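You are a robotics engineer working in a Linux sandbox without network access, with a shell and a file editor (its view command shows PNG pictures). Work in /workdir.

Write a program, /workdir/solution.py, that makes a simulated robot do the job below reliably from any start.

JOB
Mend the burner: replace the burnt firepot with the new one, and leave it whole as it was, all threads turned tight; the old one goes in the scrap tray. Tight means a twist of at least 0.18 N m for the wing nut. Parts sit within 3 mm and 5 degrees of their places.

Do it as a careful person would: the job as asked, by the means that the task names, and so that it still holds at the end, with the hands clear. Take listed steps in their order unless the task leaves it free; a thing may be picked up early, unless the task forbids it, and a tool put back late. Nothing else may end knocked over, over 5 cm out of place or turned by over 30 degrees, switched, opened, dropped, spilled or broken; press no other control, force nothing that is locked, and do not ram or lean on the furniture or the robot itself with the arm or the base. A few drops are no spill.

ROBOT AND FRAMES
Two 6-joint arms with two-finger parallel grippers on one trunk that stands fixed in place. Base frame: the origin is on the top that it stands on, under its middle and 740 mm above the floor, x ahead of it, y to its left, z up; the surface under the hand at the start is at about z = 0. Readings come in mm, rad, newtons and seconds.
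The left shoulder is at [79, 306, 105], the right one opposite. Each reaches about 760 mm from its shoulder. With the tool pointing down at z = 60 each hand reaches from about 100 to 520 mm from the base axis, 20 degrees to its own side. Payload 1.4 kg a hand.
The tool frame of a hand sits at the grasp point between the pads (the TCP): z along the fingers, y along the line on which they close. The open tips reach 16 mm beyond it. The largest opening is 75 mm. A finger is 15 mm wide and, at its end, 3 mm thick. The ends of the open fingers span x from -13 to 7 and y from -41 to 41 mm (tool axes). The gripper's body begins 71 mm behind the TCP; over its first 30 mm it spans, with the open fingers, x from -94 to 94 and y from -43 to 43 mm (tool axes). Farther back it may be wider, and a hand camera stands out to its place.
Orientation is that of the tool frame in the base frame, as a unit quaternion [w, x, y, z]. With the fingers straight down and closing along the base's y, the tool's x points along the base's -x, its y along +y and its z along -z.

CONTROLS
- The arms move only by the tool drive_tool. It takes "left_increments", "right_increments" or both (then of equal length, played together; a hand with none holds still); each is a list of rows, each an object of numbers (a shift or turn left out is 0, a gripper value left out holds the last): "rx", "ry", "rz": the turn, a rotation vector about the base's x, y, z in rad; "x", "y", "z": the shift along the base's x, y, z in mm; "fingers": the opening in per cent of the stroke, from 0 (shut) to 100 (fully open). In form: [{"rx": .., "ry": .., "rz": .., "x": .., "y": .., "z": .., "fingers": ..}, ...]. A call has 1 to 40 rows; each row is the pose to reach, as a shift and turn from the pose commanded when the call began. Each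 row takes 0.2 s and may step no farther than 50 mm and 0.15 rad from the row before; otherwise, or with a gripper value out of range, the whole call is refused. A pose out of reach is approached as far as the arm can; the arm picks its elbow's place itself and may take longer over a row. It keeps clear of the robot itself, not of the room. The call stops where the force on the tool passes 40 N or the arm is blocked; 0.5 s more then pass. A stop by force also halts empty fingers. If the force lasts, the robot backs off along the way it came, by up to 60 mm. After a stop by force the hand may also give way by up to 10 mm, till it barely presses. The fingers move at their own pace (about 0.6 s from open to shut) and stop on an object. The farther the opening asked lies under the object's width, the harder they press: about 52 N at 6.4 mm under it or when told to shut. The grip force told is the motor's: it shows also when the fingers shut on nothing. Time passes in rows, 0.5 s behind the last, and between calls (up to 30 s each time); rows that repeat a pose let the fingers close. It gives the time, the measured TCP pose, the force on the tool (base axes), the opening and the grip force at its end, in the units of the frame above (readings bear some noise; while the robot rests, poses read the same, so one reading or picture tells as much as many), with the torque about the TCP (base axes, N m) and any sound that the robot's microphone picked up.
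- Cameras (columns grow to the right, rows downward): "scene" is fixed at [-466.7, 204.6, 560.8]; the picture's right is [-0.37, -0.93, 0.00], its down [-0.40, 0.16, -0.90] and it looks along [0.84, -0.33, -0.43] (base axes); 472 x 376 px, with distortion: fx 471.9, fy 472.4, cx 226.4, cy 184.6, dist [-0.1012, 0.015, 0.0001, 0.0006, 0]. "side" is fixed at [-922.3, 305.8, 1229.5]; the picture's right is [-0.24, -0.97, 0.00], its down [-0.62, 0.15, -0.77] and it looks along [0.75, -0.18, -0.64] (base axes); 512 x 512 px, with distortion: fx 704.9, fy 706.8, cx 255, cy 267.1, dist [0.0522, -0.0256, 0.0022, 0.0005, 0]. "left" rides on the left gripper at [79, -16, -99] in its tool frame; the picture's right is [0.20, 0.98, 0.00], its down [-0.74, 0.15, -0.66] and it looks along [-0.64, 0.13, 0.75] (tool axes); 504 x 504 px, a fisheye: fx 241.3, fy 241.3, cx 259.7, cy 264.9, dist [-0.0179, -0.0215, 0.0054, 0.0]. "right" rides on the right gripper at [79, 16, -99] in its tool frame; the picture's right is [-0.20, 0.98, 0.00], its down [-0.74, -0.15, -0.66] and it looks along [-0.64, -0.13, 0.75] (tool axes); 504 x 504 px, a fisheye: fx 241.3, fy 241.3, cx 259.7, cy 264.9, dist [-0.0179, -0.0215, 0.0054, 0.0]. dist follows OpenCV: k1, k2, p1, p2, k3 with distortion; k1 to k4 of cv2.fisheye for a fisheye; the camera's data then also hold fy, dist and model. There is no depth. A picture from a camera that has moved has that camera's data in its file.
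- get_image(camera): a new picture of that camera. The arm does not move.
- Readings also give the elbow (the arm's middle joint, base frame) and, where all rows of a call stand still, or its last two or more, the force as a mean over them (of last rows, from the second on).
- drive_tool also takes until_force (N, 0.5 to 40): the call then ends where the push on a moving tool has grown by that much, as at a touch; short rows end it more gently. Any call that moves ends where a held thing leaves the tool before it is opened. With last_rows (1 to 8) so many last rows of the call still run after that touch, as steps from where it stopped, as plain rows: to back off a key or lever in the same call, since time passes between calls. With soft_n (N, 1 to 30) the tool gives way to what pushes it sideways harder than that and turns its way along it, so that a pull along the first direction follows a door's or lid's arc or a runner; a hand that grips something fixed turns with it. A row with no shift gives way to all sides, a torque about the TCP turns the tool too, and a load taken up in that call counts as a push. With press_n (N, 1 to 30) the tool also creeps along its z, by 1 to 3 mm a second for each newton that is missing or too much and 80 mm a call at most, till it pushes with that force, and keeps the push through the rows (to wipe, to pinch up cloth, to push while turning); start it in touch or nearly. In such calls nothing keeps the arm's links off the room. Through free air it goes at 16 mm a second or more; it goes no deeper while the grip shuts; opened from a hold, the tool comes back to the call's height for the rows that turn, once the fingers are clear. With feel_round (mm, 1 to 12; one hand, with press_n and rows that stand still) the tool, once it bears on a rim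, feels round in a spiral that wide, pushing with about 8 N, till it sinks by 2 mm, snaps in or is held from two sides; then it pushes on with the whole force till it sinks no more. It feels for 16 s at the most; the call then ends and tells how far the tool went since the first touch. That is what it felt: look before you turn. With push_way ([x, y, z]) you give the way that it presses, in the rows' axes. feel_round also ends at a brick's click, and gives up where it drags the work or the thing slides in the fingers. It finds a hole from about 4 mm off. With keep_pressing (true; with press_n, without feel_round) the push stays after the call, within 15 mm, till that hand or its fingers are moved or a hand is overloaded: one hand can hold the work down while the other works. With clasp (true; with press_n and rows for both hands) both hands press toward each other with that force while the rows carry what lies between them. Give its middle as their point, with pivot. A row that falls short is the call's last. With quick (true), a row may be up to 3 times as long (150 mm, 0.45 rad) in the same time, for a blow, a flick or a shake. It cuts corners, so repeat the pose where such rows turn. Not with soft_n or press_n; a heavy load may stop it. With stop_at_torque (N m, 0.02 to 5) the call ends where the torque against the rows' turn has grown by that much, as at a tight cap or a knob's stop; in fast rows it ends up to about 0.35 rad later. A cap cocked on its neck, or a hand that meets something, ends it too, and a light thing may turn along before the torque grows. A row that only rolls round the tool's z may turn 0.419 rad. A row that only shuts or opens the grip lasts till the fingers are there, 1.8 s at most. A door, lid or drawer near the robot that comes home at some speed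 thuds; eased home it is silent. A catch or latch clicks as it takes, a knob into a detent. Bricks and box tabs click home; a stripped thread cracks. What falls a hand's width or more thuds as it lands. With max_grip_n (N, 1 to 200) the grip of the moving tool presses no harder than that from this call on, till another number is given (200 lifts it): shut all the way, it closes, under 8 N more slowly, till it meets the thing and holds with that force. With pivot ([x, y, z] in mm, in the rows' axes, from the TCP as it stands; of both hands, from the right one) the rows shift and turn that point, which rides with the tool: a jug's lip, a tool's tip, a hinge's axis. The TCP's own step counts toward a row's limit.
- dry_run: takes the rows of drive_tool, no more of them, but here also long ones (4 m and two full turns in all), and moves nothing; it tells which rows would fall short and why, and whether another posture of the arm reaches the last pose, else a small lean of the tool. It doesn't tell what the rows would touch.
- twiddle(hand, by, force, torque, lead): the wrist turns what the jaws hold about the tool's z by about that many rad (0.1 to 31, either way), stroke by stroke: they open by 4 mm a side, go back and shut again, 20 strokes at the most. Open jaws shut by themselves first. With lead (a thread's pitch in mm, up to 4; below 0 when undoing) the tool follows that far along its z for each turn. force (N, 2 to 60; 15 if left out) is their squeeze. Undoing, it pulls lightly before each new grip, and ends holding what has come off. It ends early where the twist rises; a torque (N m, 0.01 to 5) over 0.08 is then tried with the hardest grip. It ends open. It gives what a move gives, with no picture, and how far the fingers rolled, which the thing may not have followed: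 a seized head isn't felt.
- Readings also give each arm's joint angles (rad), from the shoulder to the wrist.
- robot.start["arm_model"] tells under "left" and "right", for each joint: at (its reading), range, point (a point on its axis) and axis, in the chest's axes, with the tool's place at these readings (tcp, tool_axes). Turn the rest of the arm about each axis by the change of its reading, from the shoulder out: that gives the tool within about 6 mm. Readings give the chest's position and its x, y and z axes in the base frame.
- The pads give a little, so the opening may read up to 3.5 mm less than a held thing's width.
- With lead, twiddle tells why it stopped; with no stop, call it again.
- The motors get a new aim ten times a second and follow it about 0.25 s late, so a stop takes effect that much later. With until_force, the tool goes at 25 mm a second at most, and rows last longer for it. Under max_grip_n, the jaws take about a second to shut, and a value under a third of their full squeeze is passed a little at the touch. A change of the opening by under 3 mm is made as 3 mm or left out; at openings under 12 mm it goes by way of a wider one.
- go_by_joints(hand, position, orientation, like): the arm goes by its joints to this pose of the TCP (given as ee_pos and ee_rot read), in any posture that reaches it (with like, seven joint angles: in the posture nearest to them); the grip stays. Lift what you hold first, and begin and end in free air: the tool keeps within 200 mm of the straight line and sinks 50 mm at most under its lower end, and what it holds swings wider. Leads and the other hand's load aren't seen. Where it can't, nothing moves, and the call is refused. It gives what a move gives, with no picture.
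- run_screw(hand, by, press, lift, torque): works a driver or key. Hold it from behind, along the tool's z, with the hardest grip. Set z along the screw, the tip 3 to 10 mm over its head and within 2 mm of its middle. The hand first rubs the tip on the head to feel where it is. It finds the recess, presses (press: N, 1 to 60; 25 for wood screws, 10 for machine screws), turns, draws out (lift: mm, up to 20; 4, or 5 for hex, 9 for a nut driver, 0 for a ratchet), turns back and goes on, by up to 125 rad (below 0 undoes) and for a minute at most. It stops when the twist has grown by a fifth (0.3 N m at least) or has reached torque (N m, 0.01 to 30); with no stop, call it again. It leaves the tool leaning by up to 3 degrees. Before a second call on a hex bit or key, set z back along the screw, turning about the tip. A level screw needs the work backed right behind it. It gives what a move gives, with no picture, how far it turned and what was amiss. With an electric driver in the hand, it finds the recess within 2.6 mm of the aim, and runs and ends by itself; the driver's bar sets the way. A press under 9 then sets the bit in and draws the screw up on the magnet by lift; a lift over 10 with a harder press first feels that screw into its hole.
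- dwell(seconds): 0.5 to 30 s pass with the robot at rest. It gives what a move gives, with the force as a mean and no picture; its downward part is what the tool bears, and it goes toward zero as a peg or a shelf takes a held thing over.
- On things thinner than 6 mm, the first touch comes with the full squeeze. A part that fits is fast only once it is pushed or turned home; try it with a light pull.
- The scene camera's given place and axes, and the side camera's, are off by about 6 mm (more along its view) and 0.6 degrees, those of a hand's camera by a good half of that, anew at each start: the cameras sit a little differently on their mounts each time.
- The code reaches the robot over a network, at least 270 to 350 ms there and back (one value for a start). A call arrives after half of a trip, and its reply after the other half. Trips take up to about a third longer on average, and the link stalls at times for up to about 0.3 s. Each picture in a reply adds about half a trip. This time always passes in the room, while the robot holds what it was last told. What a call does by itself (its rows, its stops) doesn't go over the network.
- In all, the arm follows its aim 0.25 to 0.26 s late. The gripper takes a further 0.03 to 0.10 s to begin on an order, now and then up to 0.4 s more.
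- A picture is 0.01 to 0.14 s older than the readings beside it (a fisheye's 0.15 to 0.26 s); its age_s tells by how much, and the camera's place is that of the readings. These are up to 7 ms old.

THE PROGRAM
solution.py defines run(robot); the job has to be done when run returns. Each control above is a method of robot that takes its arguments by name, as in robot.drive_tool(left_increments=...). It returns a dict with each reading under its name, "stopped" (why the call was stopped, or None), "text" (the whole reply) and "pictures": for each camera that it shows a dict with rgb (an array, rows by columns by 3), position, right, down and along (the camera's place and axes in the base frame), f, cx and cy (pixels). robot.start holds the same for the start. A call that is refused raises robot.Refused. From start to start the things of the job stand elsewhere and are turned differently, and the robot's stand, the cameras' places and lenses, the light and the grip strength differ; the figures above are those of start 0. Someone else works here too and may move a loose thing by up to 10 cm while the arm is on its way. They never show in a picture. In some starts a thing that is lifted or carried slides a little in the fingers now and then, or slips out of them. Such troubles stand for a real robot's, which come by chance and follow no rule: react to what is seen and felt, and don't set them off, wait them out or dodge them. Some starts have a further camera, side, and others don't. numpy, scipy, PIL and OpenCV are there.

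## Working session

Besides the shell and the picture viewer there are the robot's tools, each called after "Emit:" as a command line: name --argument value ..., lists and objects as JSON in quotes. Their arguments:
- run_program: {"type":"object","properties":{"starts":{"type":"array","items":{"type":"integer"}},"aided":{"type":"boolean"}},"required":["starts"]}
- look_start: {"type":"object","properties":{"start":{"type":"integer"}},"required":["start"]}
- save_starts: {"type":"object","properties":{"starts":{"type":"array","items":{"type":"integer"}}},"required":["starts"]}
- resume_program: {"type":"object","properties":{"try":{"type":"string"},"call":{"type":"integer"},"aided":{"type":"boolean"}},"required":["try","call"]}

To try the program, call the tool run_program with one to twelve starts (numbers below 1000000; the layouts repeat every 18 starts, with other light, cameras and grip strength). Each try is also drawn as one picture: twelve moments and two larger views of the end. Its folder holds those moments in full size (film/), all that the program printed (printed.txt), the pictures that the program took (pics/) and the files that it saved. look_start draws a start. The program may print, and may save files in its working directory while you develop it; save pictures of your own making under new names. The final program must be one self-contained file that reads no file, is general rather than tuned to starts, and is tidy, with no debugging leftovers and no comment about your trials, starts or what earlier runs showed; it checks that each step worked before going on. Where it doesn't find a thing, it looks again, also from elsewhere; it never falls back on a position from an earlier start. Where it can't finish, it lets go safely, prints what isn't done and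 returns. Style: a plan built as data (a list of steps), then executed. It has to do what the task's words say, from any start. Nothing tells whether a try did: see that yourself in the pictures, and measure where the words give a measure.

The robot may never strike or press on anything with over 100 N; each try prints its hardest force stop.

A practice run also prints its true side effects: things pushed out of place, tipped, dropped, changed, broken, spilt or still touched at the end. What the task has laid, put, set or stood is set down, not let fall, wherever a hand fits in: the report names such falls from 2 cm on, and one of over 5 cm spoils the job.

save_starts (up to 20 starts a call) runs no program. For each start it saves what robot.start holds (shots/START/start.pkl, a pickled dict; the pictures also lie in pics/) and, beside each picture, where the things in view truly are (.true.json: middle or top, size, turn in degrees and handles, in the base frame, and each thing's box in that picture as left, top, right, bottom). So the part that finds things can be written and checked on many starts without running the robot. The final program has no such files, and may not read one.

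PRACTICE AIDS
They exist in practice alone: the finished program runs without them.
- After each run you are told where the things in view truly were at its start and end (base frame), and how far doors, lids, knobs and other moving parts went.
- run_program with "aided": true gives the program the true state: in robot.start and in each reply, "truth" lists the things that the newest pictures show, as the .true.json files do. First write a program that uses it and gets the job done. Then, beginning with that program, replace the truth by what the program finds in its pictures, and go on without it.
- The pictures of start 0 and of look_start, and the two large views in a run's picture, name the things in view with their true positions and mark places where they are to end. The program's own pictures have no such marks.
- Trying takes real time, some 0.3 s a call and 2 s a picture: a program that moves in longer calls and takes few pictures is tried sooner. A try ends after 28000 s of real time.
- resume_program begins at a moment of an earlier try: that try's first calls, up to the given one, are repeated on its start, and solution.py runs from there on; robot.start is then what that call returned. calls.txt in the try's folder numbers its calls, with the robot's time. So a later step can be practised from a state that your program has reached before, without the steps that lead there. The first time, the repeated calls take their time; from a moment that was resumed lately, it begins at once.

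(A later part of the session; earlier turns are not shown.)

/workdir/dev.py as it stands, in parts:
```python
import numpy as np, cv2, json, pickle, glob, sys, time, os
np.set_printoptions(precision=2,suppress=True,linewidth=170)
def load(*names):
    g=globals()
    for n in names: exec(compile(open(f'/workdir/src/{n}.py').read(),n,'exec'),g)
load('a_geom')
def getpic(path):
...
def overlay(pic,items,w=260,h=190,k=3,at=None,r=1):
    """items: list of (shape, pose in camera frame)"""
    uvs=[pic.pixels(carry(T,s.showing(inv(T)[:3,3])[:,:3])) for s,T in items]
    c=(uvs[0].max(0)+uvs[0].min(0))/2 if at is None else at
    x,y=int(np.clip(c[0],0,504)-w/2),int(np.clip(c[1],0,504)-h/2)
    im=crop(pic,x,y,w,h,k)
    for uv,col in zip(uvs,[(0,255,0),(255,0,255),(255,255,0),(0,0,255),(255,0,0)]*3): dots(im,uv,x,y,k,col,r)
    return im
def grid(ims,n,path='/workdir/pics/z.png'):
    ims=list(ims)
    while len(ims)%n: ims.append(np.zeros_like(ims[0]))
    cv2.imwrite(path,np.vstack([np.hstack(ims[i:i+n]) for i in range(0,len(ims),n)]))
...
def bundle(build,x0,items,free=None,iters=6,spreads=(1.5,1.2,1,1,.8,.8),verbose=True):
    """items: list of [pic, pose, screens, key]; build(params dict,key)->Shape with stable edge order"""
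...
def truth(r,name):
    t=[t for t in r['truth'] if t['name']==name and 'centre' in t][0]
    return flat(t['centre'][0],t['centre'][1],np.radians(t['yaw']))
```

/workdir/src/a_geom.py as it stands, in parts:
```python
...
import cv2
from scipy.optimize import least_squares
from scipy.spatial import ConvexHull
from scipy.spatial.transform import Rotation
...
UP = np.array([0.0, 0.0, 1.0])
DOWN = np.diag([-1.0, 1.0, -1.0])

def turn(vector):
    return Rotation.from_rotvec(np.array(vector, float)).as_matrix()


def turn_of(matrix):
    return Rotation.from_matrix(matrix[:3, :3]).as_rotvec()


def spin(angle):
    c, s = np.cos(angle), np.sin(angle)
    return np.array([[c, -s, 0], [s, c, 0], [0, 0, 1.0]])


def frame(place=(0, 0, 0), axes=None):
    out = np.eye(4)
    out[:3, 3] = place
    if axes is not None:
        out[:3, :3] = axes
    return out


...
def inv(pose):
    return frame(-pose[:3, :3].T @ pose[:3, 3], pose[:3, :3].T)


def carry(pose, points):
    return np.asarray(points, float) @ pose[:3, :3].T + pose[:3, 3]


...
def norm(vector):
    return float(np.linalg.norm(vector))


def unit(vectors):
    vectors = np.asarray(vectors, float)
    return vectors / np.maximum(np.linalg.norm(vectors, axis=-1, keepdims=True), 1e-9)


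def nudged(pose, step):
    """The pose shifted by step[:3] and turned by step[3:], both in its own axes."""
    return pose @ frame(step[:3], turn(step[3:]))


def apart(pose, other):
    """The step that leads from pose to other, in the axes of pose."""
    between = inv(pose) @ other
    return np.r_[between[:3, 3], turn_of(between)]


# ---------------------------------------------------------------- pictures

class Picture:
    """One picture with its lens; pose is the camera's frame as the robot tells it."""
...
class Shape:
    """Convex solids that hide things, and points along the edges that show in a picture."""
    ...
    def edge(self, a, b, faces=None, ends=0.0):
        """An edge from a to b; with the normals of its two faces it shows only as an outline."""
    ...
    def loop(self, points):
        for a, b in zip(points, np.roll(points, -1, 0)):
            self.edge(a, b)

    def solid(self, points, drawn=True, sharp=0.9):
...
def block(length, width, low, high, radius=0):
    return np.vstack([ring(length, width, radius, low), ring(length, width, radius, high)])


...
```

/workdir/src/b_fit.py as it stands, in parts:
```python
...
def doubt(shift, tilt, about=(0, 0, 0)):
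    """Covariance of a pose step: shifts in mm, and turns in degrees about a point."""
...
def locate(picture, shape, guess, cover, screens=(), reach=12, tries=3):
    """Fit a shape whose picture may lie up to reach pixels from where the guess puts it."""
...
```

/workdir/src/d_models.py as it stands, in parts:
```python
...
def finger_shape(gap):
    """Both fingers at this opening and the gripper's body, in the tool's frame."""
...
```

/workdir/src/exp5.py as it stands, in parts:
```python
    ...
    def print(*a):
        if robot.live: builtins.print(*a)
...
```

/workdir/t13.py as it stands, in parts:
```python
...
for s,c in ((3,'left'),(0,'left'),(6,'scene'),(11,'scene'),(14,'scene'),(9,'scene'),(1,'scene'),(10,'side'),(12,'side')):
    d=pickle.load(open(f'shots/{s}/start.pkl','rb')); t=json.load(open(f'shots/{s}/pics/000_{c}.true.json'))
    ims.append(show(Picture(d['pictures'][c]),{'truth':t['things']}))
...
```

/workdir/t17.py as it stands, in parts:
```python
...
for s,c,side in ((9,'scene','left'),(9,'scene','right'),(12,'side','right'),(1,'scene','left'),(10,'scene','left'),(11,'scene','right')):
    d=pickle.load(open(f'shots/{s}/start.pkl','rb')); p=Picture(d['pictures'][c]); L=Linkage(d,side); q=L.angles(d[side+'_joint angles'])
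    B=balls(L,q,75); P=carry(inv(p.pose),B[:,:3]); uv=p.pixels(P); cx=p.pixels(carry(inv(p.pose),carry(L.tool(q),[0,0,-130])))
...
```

View /workdir/pics/z.png

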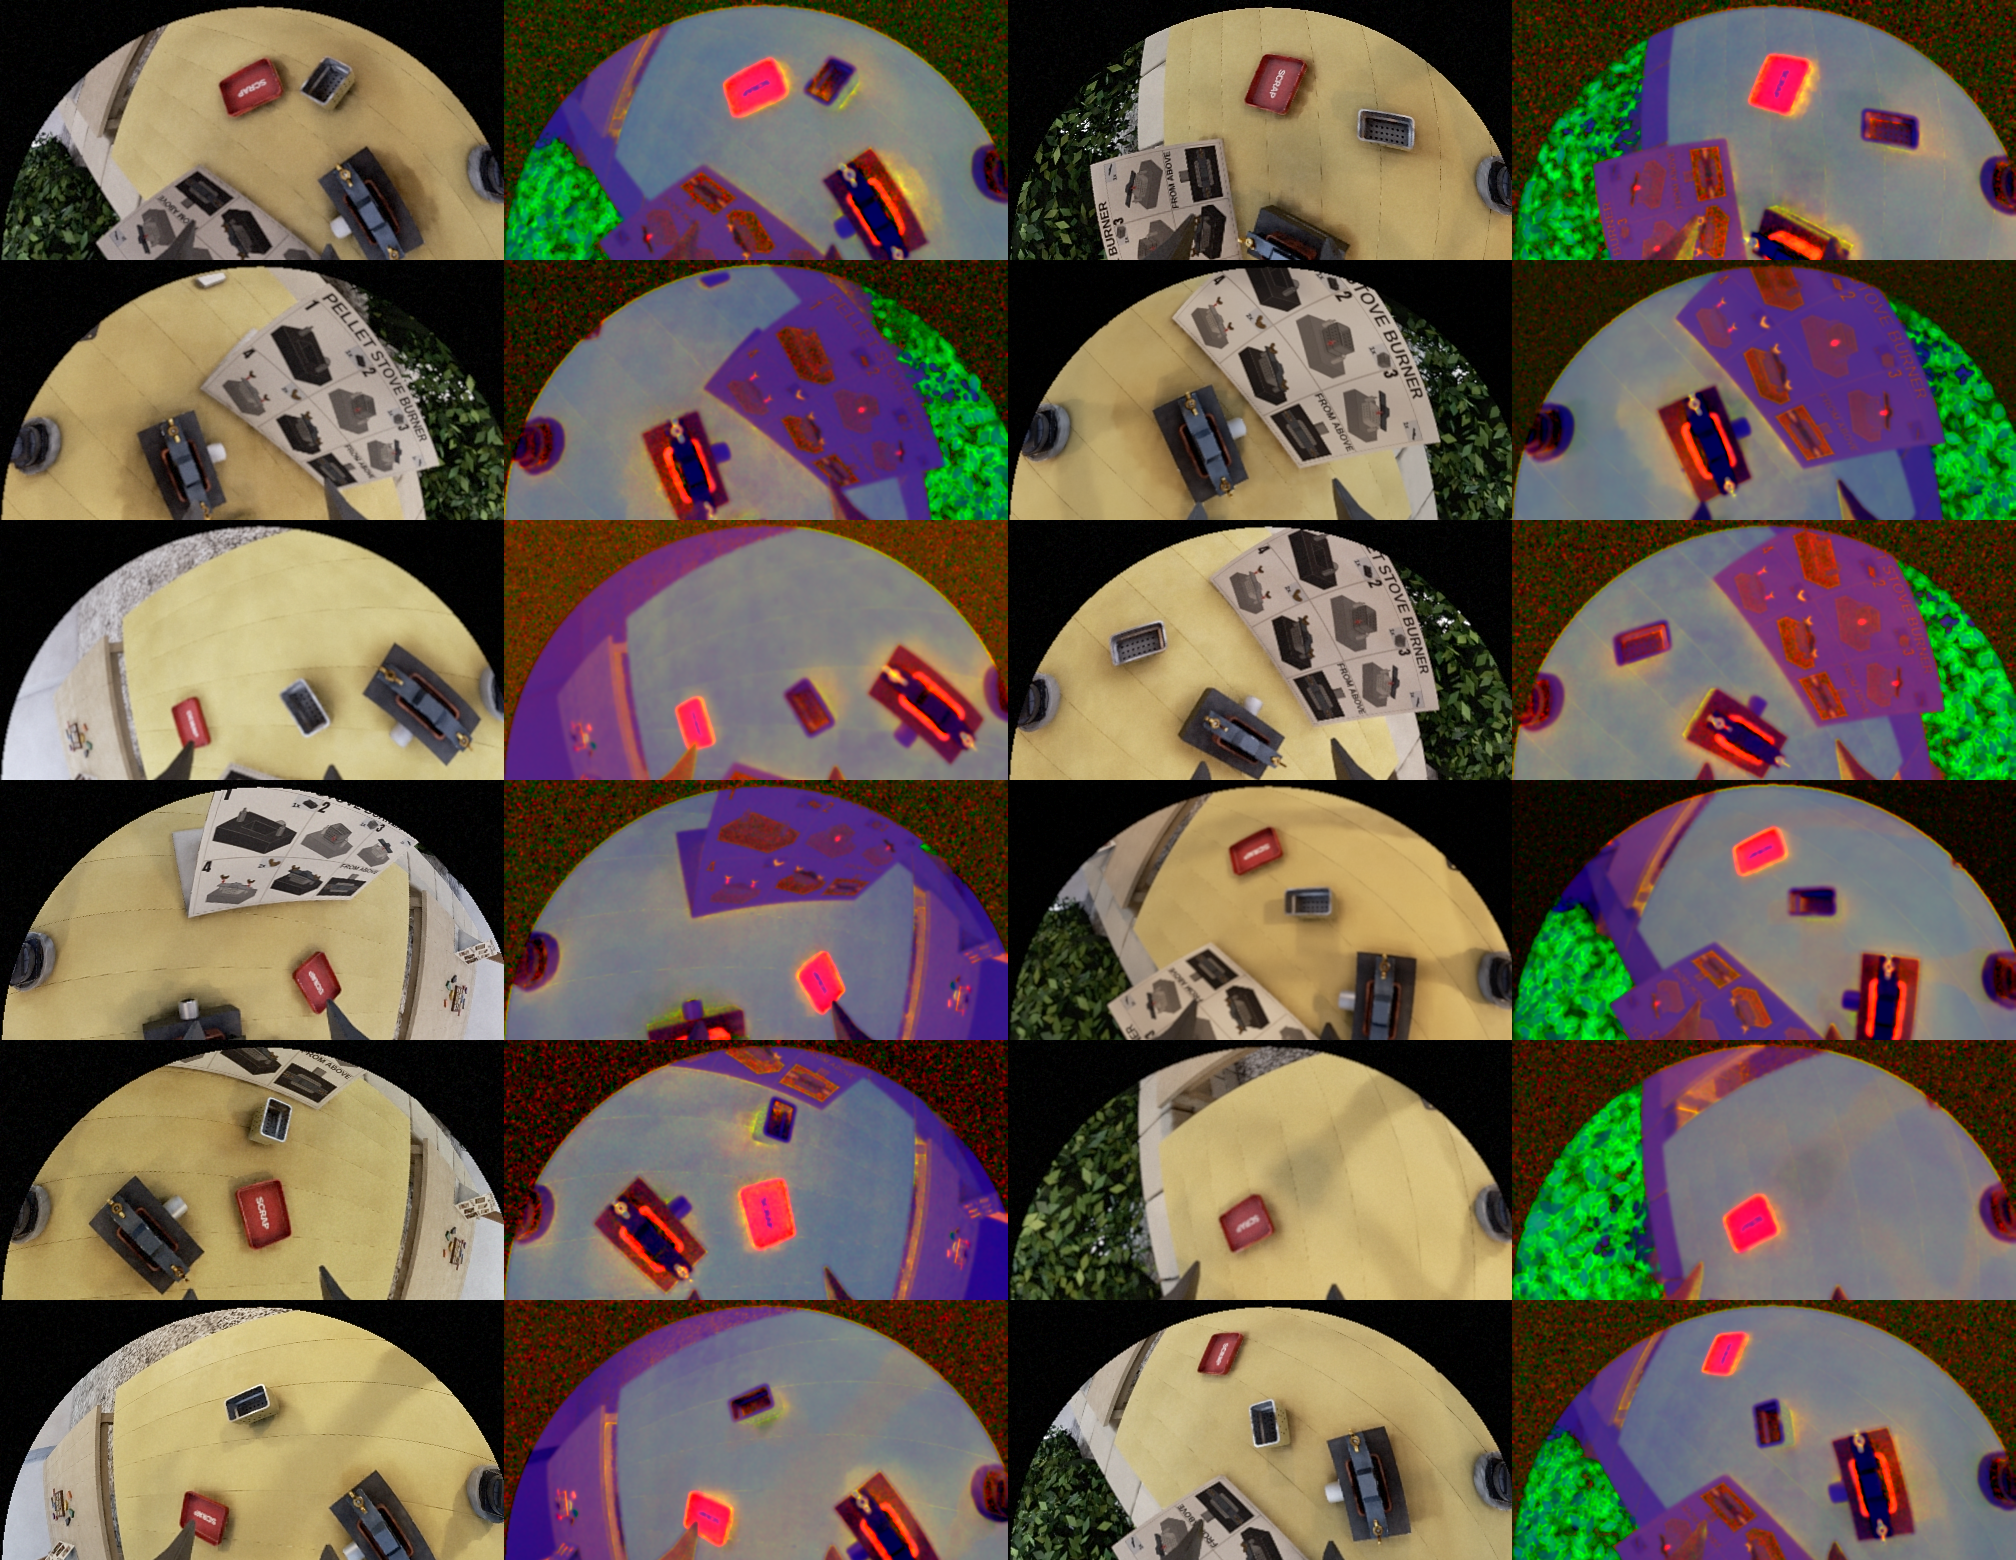

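```bash
cd /workdir && mkdir -p old && cp -r src old/src1 && python - <<'EOF'
import re
s=open('src/a_geom.py').read()
s=s.replace('''import numpy as np
import cv2
from scipy.optimize import least_squares
from scipy.spatial import ConvexHull
''','''import itertools

import cv2
import numpy as np
from scipy.linalg import block_diag
from scipy.spatial import ConvexHull
''')
s=s.replace('''def turn(vector):
    return Rotation.from_rotvec(np.array(vector, float)).as_matrix()
''','''def turn(vector):
    return cv2.Rodrigues(np.array(vector, float))[0]
''')
s=s.replace('''def carry(pose, points):''','''def raised(pose, height):
    return frame((0, 0, height)) @ pose


def carry(pose, points):''')
s=s.replace('''# ---------------------------------------------------------------- pictures
''','''def between(pose, other, share):
    return nudged(pose, apart(pose, other) * share)


def tilt_of(pose):
    return np.arccos(np.clip(pose[2, 2], -1, 1))


# ---------------------------------------------------------------- pictures
''')
s=s.replace('''    between = inv(pose) @ other
    return np.r_[between[:3, 3], turn_of(between)]''','''    step = inv(pose) @ other
    return np.r_[step[:3, 3], turn_of(step)]''')
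open('src/a_geom.py','w').write(s)
s=open('dev.py').read()
s=s.replace("load('a_geom')","from scipy.optimize import least_squares\nload('a_geom')")
open('dev.py','w').write(s)
EOF
cat > src/c_arm.py <<'EOF'
# ---------------------------------------------------------------- the arms' geometry

JOINT_AXES = (2, 1, 1, 1, 0, 2)
JOINT_STEPS = np.array([[0, 0, 0], [20, 0, 0], [0, 0, 264], [245, 0, 60], [0, 0, -74], [0, 0, 0.0]])
TCP_STEP = np.array([-44, 0, -166.3])
JOINT_ZEROS = np.array([0, 0, 1, 1, 1, 0]) * np.pi / 2

# Balls that cover the arm, as link, x, y, z and radius; link 6 is the tool.
ARM_BALLS = np.array(
    [[1, 0, 0, z, 43] for z in (30, 90, 150, 210, 264)] + [[2, x, 0, 58, 43] for x in (20, 75, 130, 190, 245)]
    + [[3, 0, 0, -60, 46], [3, 45, 0, -74, 42], [3, 70, 0, -74, 42]]
    + [[6, -44, 0, -135, 40], [6, -44, 0, -98, 40], [6, 10, 0, -122, 14], [6, 45, 0, -113, 14], [6, 79, 0, -104, 24]]
    + [[6, x, y, -76, 21] for x in (-78, -44, -10) for y in (-32, 0, 32)], float)
FINGER_BALLS = np.array([[2, 1.5, 11, 6], [-3, 3, 0, 11], [-9, 4, -16, 17], [-5, 11, -42, 16], [-30, 8, -40, 20],
                         [-52, 12, -58, 20], [-76, 12, -66, 18], [-5, 14, -62, 16]], float)


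class Linkage:
    """One arm's kinematics; its six angles turn about the base's z, y, y, y, x and z when all are zero."""

    def __init__(self, start, side):
        model = start["arm_model"][side]
        self.foot = frame(start["chest position"], np.array(start["chest axes"], float).T) @ frame(
            np.r_[model["point"][0][:2], 0])
        mirror = np.sign(model["axis"][0][2])
        self.signs = np.array([mirror, 1, 1, 1, -mirror, -mirror])
        self.low, self.high = np.sort([self.angles(ends) for ends in np.array(model["range"]).T], 0)

    def angles(self, readings):
        return (np.delete(np.array(readings, float), 2) - JOINT_ZEROS) * self.signs

    def links(self, angles):
        """The frame of each joint, then the tool's, for one posture or an array of them."""
        out = [self.foot]
        for step, axis, angle in zip(JOINT_STEPS, JOINT_AXES, np.moveaxis(angles, -1, 0)):
            i, j = (axis + 1) % 3, (axis + 2) % 3
            link = np.tile(frame(step), np.shape(angle) + (1, 1))
            link[..., i, i] = link[..., j, j] = np.cos(angle)
            link[..., j, i], link[..., i, j] = np.sin(angle), -np.sin(angle)
            out.append(out[-1] @ link)
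        return np.stack(out[1:] + [out[-1] @ frame(TCP_STEP, DOWN)], -3)

    def tool(self, angles):
        return self.links(angles)[..., 6, :, :]

    def solve(self, pose):
        """The angles for a tool pose, elbow up, and how far (rad) the elbow is from its full stretch."""
        local = inv(self.foot) @ pose
        axes = local[:3, :3] @ DOWN
        wrist = local[:3, 3] - axes @ TCP_STEP
        swing = np.arctan2(wrist[1], wrist[0])
        rest = spin(-swing) @ axes
        pitch = np.arctan2(rest[0, 2], rest[2, 2])
        out = np.hypot(wrist[0], wrist[1]) - JOINT_STEPS[1, 0] - JOINT_STEPS[4, 2] * np.sin(pitch)
        up = wrist[2] - JOINT_STEPS[4, 2] * np.cos(pitch)
        upper, lower, span = norm(JOINT_STEPS[2]), norm(JOINT_STEPS[3]), np.hypot(out, up)
        bend = np.arccos(np.clip((span ** 2 - upper ** 2 - lower ** 2) / (2 * upper * lower), -1, 1))
        shoulder = np.arctan2(out, up) - np.arctan2(lower * np.sin(bend), upper + lower * np.cos(bend))
        elbow = bend - np.arctan2(JOINT_STEPS[3, 0], JOINT_STEPS[3, 2])
        angles = np.array([swing, shoulder, elbow, pitch - shoulder - elbow,
                           -np.arcsin(np.clip(rest[1, 2], -1, 1)), np.arctan2(rest[1, 0], rest[1, 1])])
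        return angles, (upper + lower - 12 - span) / 100

    def room(self, angles):
        return np.minimum(angles - self.low, self.high - angles).min(-1)

    def balls(self, angles, balls):
        """The middles of these balls at one posture or an array of them."""
        links = self.links(angles)[..., balls[:, 0].astype(int), :3, :]
        return np.einsum("...nij,nj->...ni", links[..., :3], balls[:, 1:4]) + links[..., 3]
EOF
cat > src/e_hand.py <<'EOF'
# ---------------------------------------------------------------- what is known

class Trouble(Exception):
    """A step didn't go as planned."""


class Belief:
    """A Kalman filter; its users each own a part of the mean."""

    def __init__(self):
        self.mean, self.cover = np.zeros(0), np.zeros((0, 0))

    def add(self, spread):
        self.mean = np.r_[self.mean, np.zeros(len(spread))]
        self.cover = block_diag(self.cover, np.diag(np.square(spread)))
        return np.arange(len(self.mean))[-len(spread):]

    def loosen(self, part, spread):
        self.cover[part, part] += np.square(spread)

    def fade(self, part, keep, spread):
        """Forget a share of what is known of a part whose own spread is given."""
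        self.mean[part] *= keep
        self.cover[part] *= keep
        self.cover[:, part] *= keep
        self.loosen(part, np.multiply(spread, np.sqrt(1 - keep ** 2)))

    def reset(self, part, mean, spread):
        self.fade(part, 0.0, spread)
        self.mean[part] = mean

    def slope(self, pose_at, part):
        """How a pose that depends on this part of the mean changes with it."""
        pose, slope = pose_at(self.mean), np.zeros((6, len(self.mean)))
        for i in part:
            slope[:, i] = apart(pose, pose_at(self.mean + 1e-4 * (np.arange(len(self.mean)) == i))) * 1e4
        return slope

    def surprise(self, slope, off, noise):
        return off @ np.linalg.solve(slope @ self.cover @ slope.T + noise, off)

    def learn(self, slope, off, noise):
        gain = self.cover @ slope.T @ np.linalg.inv(slope @ self.cover @ slope.T + noise)
        self.mean = self.mean + gain @ off
        self.cover = self.cover - gain @ slope @ self.cover
        self.cover = (self.cover + self.cover.T) / 2


# ---------------------------------------------------------------- one arm, its hand and its camera

FRICTION = np.array([0.0045, 0.0095, 0.0095, 0.005, 0.006, 0.007])
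PLAY = np.array([0.8] * 3 + [0.003] * 3)
STROKE = 75.0


def paced(count):
    """Shares of a way for rows that start and end gently; none is longer than 1 / count."""
    steps = np.r_[0.4, 0.75, np.ones(max(count - 2, 0)), 0.65, 0.3] if count > 2 else np.ones(count)
    return np.cumsum(steps) / steps.sum()


class Hand:
    """Moves one arm and keeps an estimate of where its fingers truly are.

    The shared belief holds what sets the true tool apart from the read one: an offset for each joint,
    a fixed step at the tool, and a step that changes with the posture. A second filter follows what sets
    the readings apart from the commands: an error of the remembered command, and each joint's sag."""

    def __init__(self, robot, side, belief):
        self.robot, self.side, self.belief = robot, side, belief
        self.linkage = Linkage(robot.start, side)
        self.take(robot.start)
        self.command = self.linkage.tool(self.angles)
        self.opening = self.gap
        self.load = None
        self.mount = inv(self.command) @ Picture(robot.start["pictures"][side]).pose
        self.part = belief.add(np.r_[np.radians([1.2, 1, 2, 2.5, 2.5, 4]), 1.2, 1.2, 1.2, [0.004] * 3, PLAY])
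        belief.mean[self.part[6]] = -1.5
        self.lag = Belief()
        self.slip, self.sag = self.lag.add([2] * 3 + [0.008] * 3), self.lag.add(0.3 * FRICTION)

    def take(self, reply):
        self.reply = reply
        self.angles = self.linkage.angles(reply[self.side + "_joint angles"])
        self.force = np.array(reply[self.side + "_force"], float)
        self.torque = np.array(reply[self.side + "_ft_torque"], float)
        self.gap = float(reply[self.side + "_finger_gap"])

    def pose_at(self, mean, angles=None):
        errors = mean[self.part]
        angles = self.angles if angles is None else angles
        return nudged(self.linkage.tool(angles + errors[:6]), errors[6:12] + errors[12:])

    @property
    def tool(self):
        return self.pose_at(self.belief.mean)

    def solve(self, pose):
        """The readings at which the tool truly has this pose, and their distance from the joints' ends."""
        errors = self.belief.mean[self.part]
        angles, stretch = self.linkage.solve(pose @ inv(nudged(np.eye(4), errors[6:12] + errors[12:])))
        angles = angles - errors[:6]
        return angles, min(self.linkage.room(angles), stretch)

    def leaning(self, pose, most=1.0, room=0.04):
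        """The pose, leant outward as little as is needed to reach it."""
        about = np.cross(unit((pose[:3, 3] - self.linkage.foot[:3, 3]) * [1, 1, 0]), UP)
        for lean in np.arange(0, most + 0.01, 0.02):
            leant = frame(pose[:3, 3], turn(about * lean) @ pose[:3, :3])
            if self.solve(leant)[1] > room:
                return leant
        return pose

    def balls(self, angles, opening=None, load=None):
        """Middles and radii of the balls that cover arm, fingers and load, at one posture or an array of them."""
        fingers = FINGER_BALLS + [0, (self.gap if opening is None else opening) / 2, 0, 0]
        at_tool = np.vstack([fingers, fingers * [1, -1, 1, 1]] + ([] if load is None else [load]))
        balls = np.vstack([ARM_BALLS, np.c_[np.full(len(at_tool), 6), at_tool]])
        return self.linkage.balls(angles + self.belief.mean[self.part[:6]], balls), balls[:, 4]

    # -- moving

    def aims(self, goals):
        """Joint aims that lead past these goals by the joints' friction, and the readings expected at the end."""
        sag = self.lag.mean[self.sag]
        last, lead = self.angles, self.linkage.solve(self.command)[0] + sag - self.angles
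        lead = np.clip(lead, -1.4 * FRICTION, 1.4 * FRICTION)
        aims = []
        for goal in goals:
            moving, way = np.abs(goal - last) > 0.0012, np.sign(goal - last)
            lead = np.where(moving, way * np.maximum(FRICTION, way * lead * (len(goals) == 1)), lead * 0.5)
            last = np.where(moving, goal, last)
            aims.append(np.clip(last + lead - sag, self.linkage.low + 0.004, self.linkage.high - 0.004))
        return aims, last

    def send(self, poses, opening=None, quick=False, **options):
        """Command these poses, one to a row where the step allows it; tells why the call stopped, or None."""
        rows, last = [], self.command
        for pose in poses:
            step = apart(last, pose)
            count = int(max(norm(step[:3]) / 49, norm(step[3:]) / 0.147) / (3 if quick else 1)) + 1
            rows += [between(last, pose, (k + 1) / count) for k in range(count)]
            last = pose
        if opening is not None:
            self.opening = opening
        if quick:
            options["quick"] = True
        before = self.angles
        for first in range(0, len(rows), 40):
            increments = []
            for pose in rows[first:first + 40]:
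                step = np.r_[pose[:3, 3] - self.command[:3, 3], turn_of(pose[:3, :3] @ self.command[:3, :3].T)]
                increments.append(dict(zip(("x", "y", "z", "rx", "ry", "rz"), map(float, step))))
                if opening is not None:
                    increments[-1]["fingers"] = float(np.clip(100 * opening / STROKE, 0, 100))
            self.take(self.robot.drive_tool(**{self.side + "_increments": increments}, **options))
            self.command = pose
            if self.reply["stopped"]:
                self.command = self.linkage.tool(self.angles - self.lag.mean[self.sag])
                self.lag.loosen(self.slip, [4] * 3 + [0.02] * 3)
                break
        self.belief.fade(self.part[12:], np.exp(-np.abs(self.angles - before) @ [1, 1, 1, 0.5, 0.5, 0.3]), PLAY)
        return self.reply["stopped"]

    def drive(self, goals, opening=None, free=True, wait=0, **options):
        """Lead the readings along joint goals; in free air, learn from where they end."""
        aims, expected = self.aims(goals)
        stopped = self.send([self.command] * wait + list(self.linkage.tool(np.array(aims))), opening, **options)
        if free and not stopped:
            slope = self.lag.slope(lambda mean: self.linkage.tool(aims[-1] + mean[self.sag]), self.sag)[:, self.sag]
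            slope = np.c_[np.linalg.inv(slope), np.eye(6)]
            off, noise = self.angles - expected, np.diag((0.6 * FRICTION) ** 2)
            self.lag.loosen(self.slip, [0.2] * 3 + [0.0005] * 3)
            self.lag.loosen(self.sag, 0.08 * FRICTION)
            if self.lag.surprise(slope, off, noise) > 30:
                self.lag.loosen(self.slip, [2] * 3 + [0.008] * 3)
            self.lag.learn(slope, off, noise)
            self.command = nudged(self.command, self.lag.mean[self.slip])
            self.lag.mean[self.slip] = 0
        return stopped

    def line(self, pose, step=30.0, origin=None):
        """Joint goals along the straight way to a pose."""
        origin = self.tool if origin is None else origin
        way = apart(origin, pose)
        count = int(max(norm(way[:3]) / step, norm(way[3:]) / 0.11)) + 1
        return [self.solve(between(origin, pose, share))[0] for share in paced(count)]

    def arc(self, origin, goal, step=42.0, swing=0.25):
        """Joint goals along the even turn of all joints from one posture to another."""
        poses = self.linkage.tool(np.linspace(origin, goal, 9))
        steps = np.array([apart(a, b) for a, b in zip(poses, poses[1:])]) * 8
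        count = max(np.linalg.norm(steps[:, :3], axis=1).max() / step, np.linalg.norm(steps[:, 3:], axis=1).max() / swing)
        return [origin + (goal - origin) * share for share in paced(int(count) + 1)]

    def reach(self, pose, within=1.0, step=30.0, opening=None, tries=4):
        """Go straight to a pose through free air, and trim till the tool is within so many mm of it."""
        for attempt in range(tries):
            off = apart(self.tool, pose)
            if opening is None and norm(off[:3]) < within and norm(off[3:]) < 0.007 * max(within, 1.3):
                break
            if self.drive(self.line(pose, step), opening):
                raise Trouble("the hand was stopped: %s" % self.reply["stopped"])
            opening = None
        return norm(apart(self.tool, pose)[:3])

    def grip(self, opening, **options):
        return self.send([self.command] * 2, opening, **options)

    # -- looking

    def frame_picture(self, data):
        """A picture of this hand's camera, tied to the posture and the opening at which it was taken."""
        picture, angles = Picture(data), self.angles
        picture.part = self.part
        picture.pose_at = lambda mean: self.pose_at(mean, angles) @ self.mount
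        picture.fingers = finger_shape(self.gap)
        picture.hand = self
        return picture

    def look(self):
        return self.frame_picture(self.robot.get_image(camera=self.side)["pictures"][self.side])

    def find_mount(self, picture):
        """Set the camera's place on the hand from the fingers in its picture."""
        fit = locate(picture, picture.fingers, inv(self.mount), doubt(3.5, 0.2, self.mount[:3, 3]), reach=18)
        if fit.share > 0.6:
            self.mount = inv(fit.pose)
        return fit.share
EOF
cat > t19.py <<'EOF'
from dev import *
ims=[]
box=lambda: None
def leaf(P,key=None):
    s=Shape(12.0); w,d,h,y0,y1=P['w'],P['d'],P['h'],P['y0'],P['y1']
    card=[[x,y+t,z-t*.5] for x in (-w/2,w/2) for y,z in ((y0,2),(y1,h)) for t in (0,2.5)]
    s.solid(card,drawn=False); s.loop(np.array([[-w/2,y0,1],[w/2,y0,1],[w/2,y1,h],[-w/2,y1,h]]))
    s.solid(block(w,d,0,2),drawn=False)
    for a,b in (([-w/2,-d/2+8,2],[-w/2,d/2,2]),([w/2,-d/2+8,2],[w/2,d/2,2]),([-w/2,d/2,2],[w/2,d/2,2])): s.edge(a,b)
    return s
P=dict(w=420,d=193,h=265,y0=-96,y1=44)
items=[]
for s,c in ((6,'scene'),(11,'scene'),(14,'scene'),(6,'side'),(10,'side'),(12,'side'),(9,'side'),(2,'side'),(14,'side'),(16,'side'),(8,'side'),(7,'side')):
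    d=pickle.load(open(f'shots/{s}/start.pkl','rb')); t=json.load(open(f'shots/{s}/pics/000_{c}.true.json'))
    p=Picture(d['pictures'][c]); T=inv(p.pose)@truth({'truth':t['things']},'leaflet')
    f=locate(p,leaf(P),T,doubt(12,.8),reach=14); items.append([p,f.pose,[],0,doubt(12,.8),T]); print(s,c,round(f.share,2))
P=bundle(leaf,P,items)
grid([overlay(p,[(leaf(P),T)],250,200,2) for p,T,*_ in items],4)
EOF
python t19.py
```

```text
6 scene 0.77
11 scene 0.7
14 scene 0.74
6 side 0.68
10 side 0.85
12 side 0.84
9 side 0.65
2 side 0.69
14 side 0.85
16 side 0.83
8 side 0.39
7 side 0.67
{'w': (420.17, 1.47), 'd': (191.34, 7.44), 'h': (263.6, 0.88), 'y0': (-97.45, 3.54), 'y1': (48.85, 3.74)}
```

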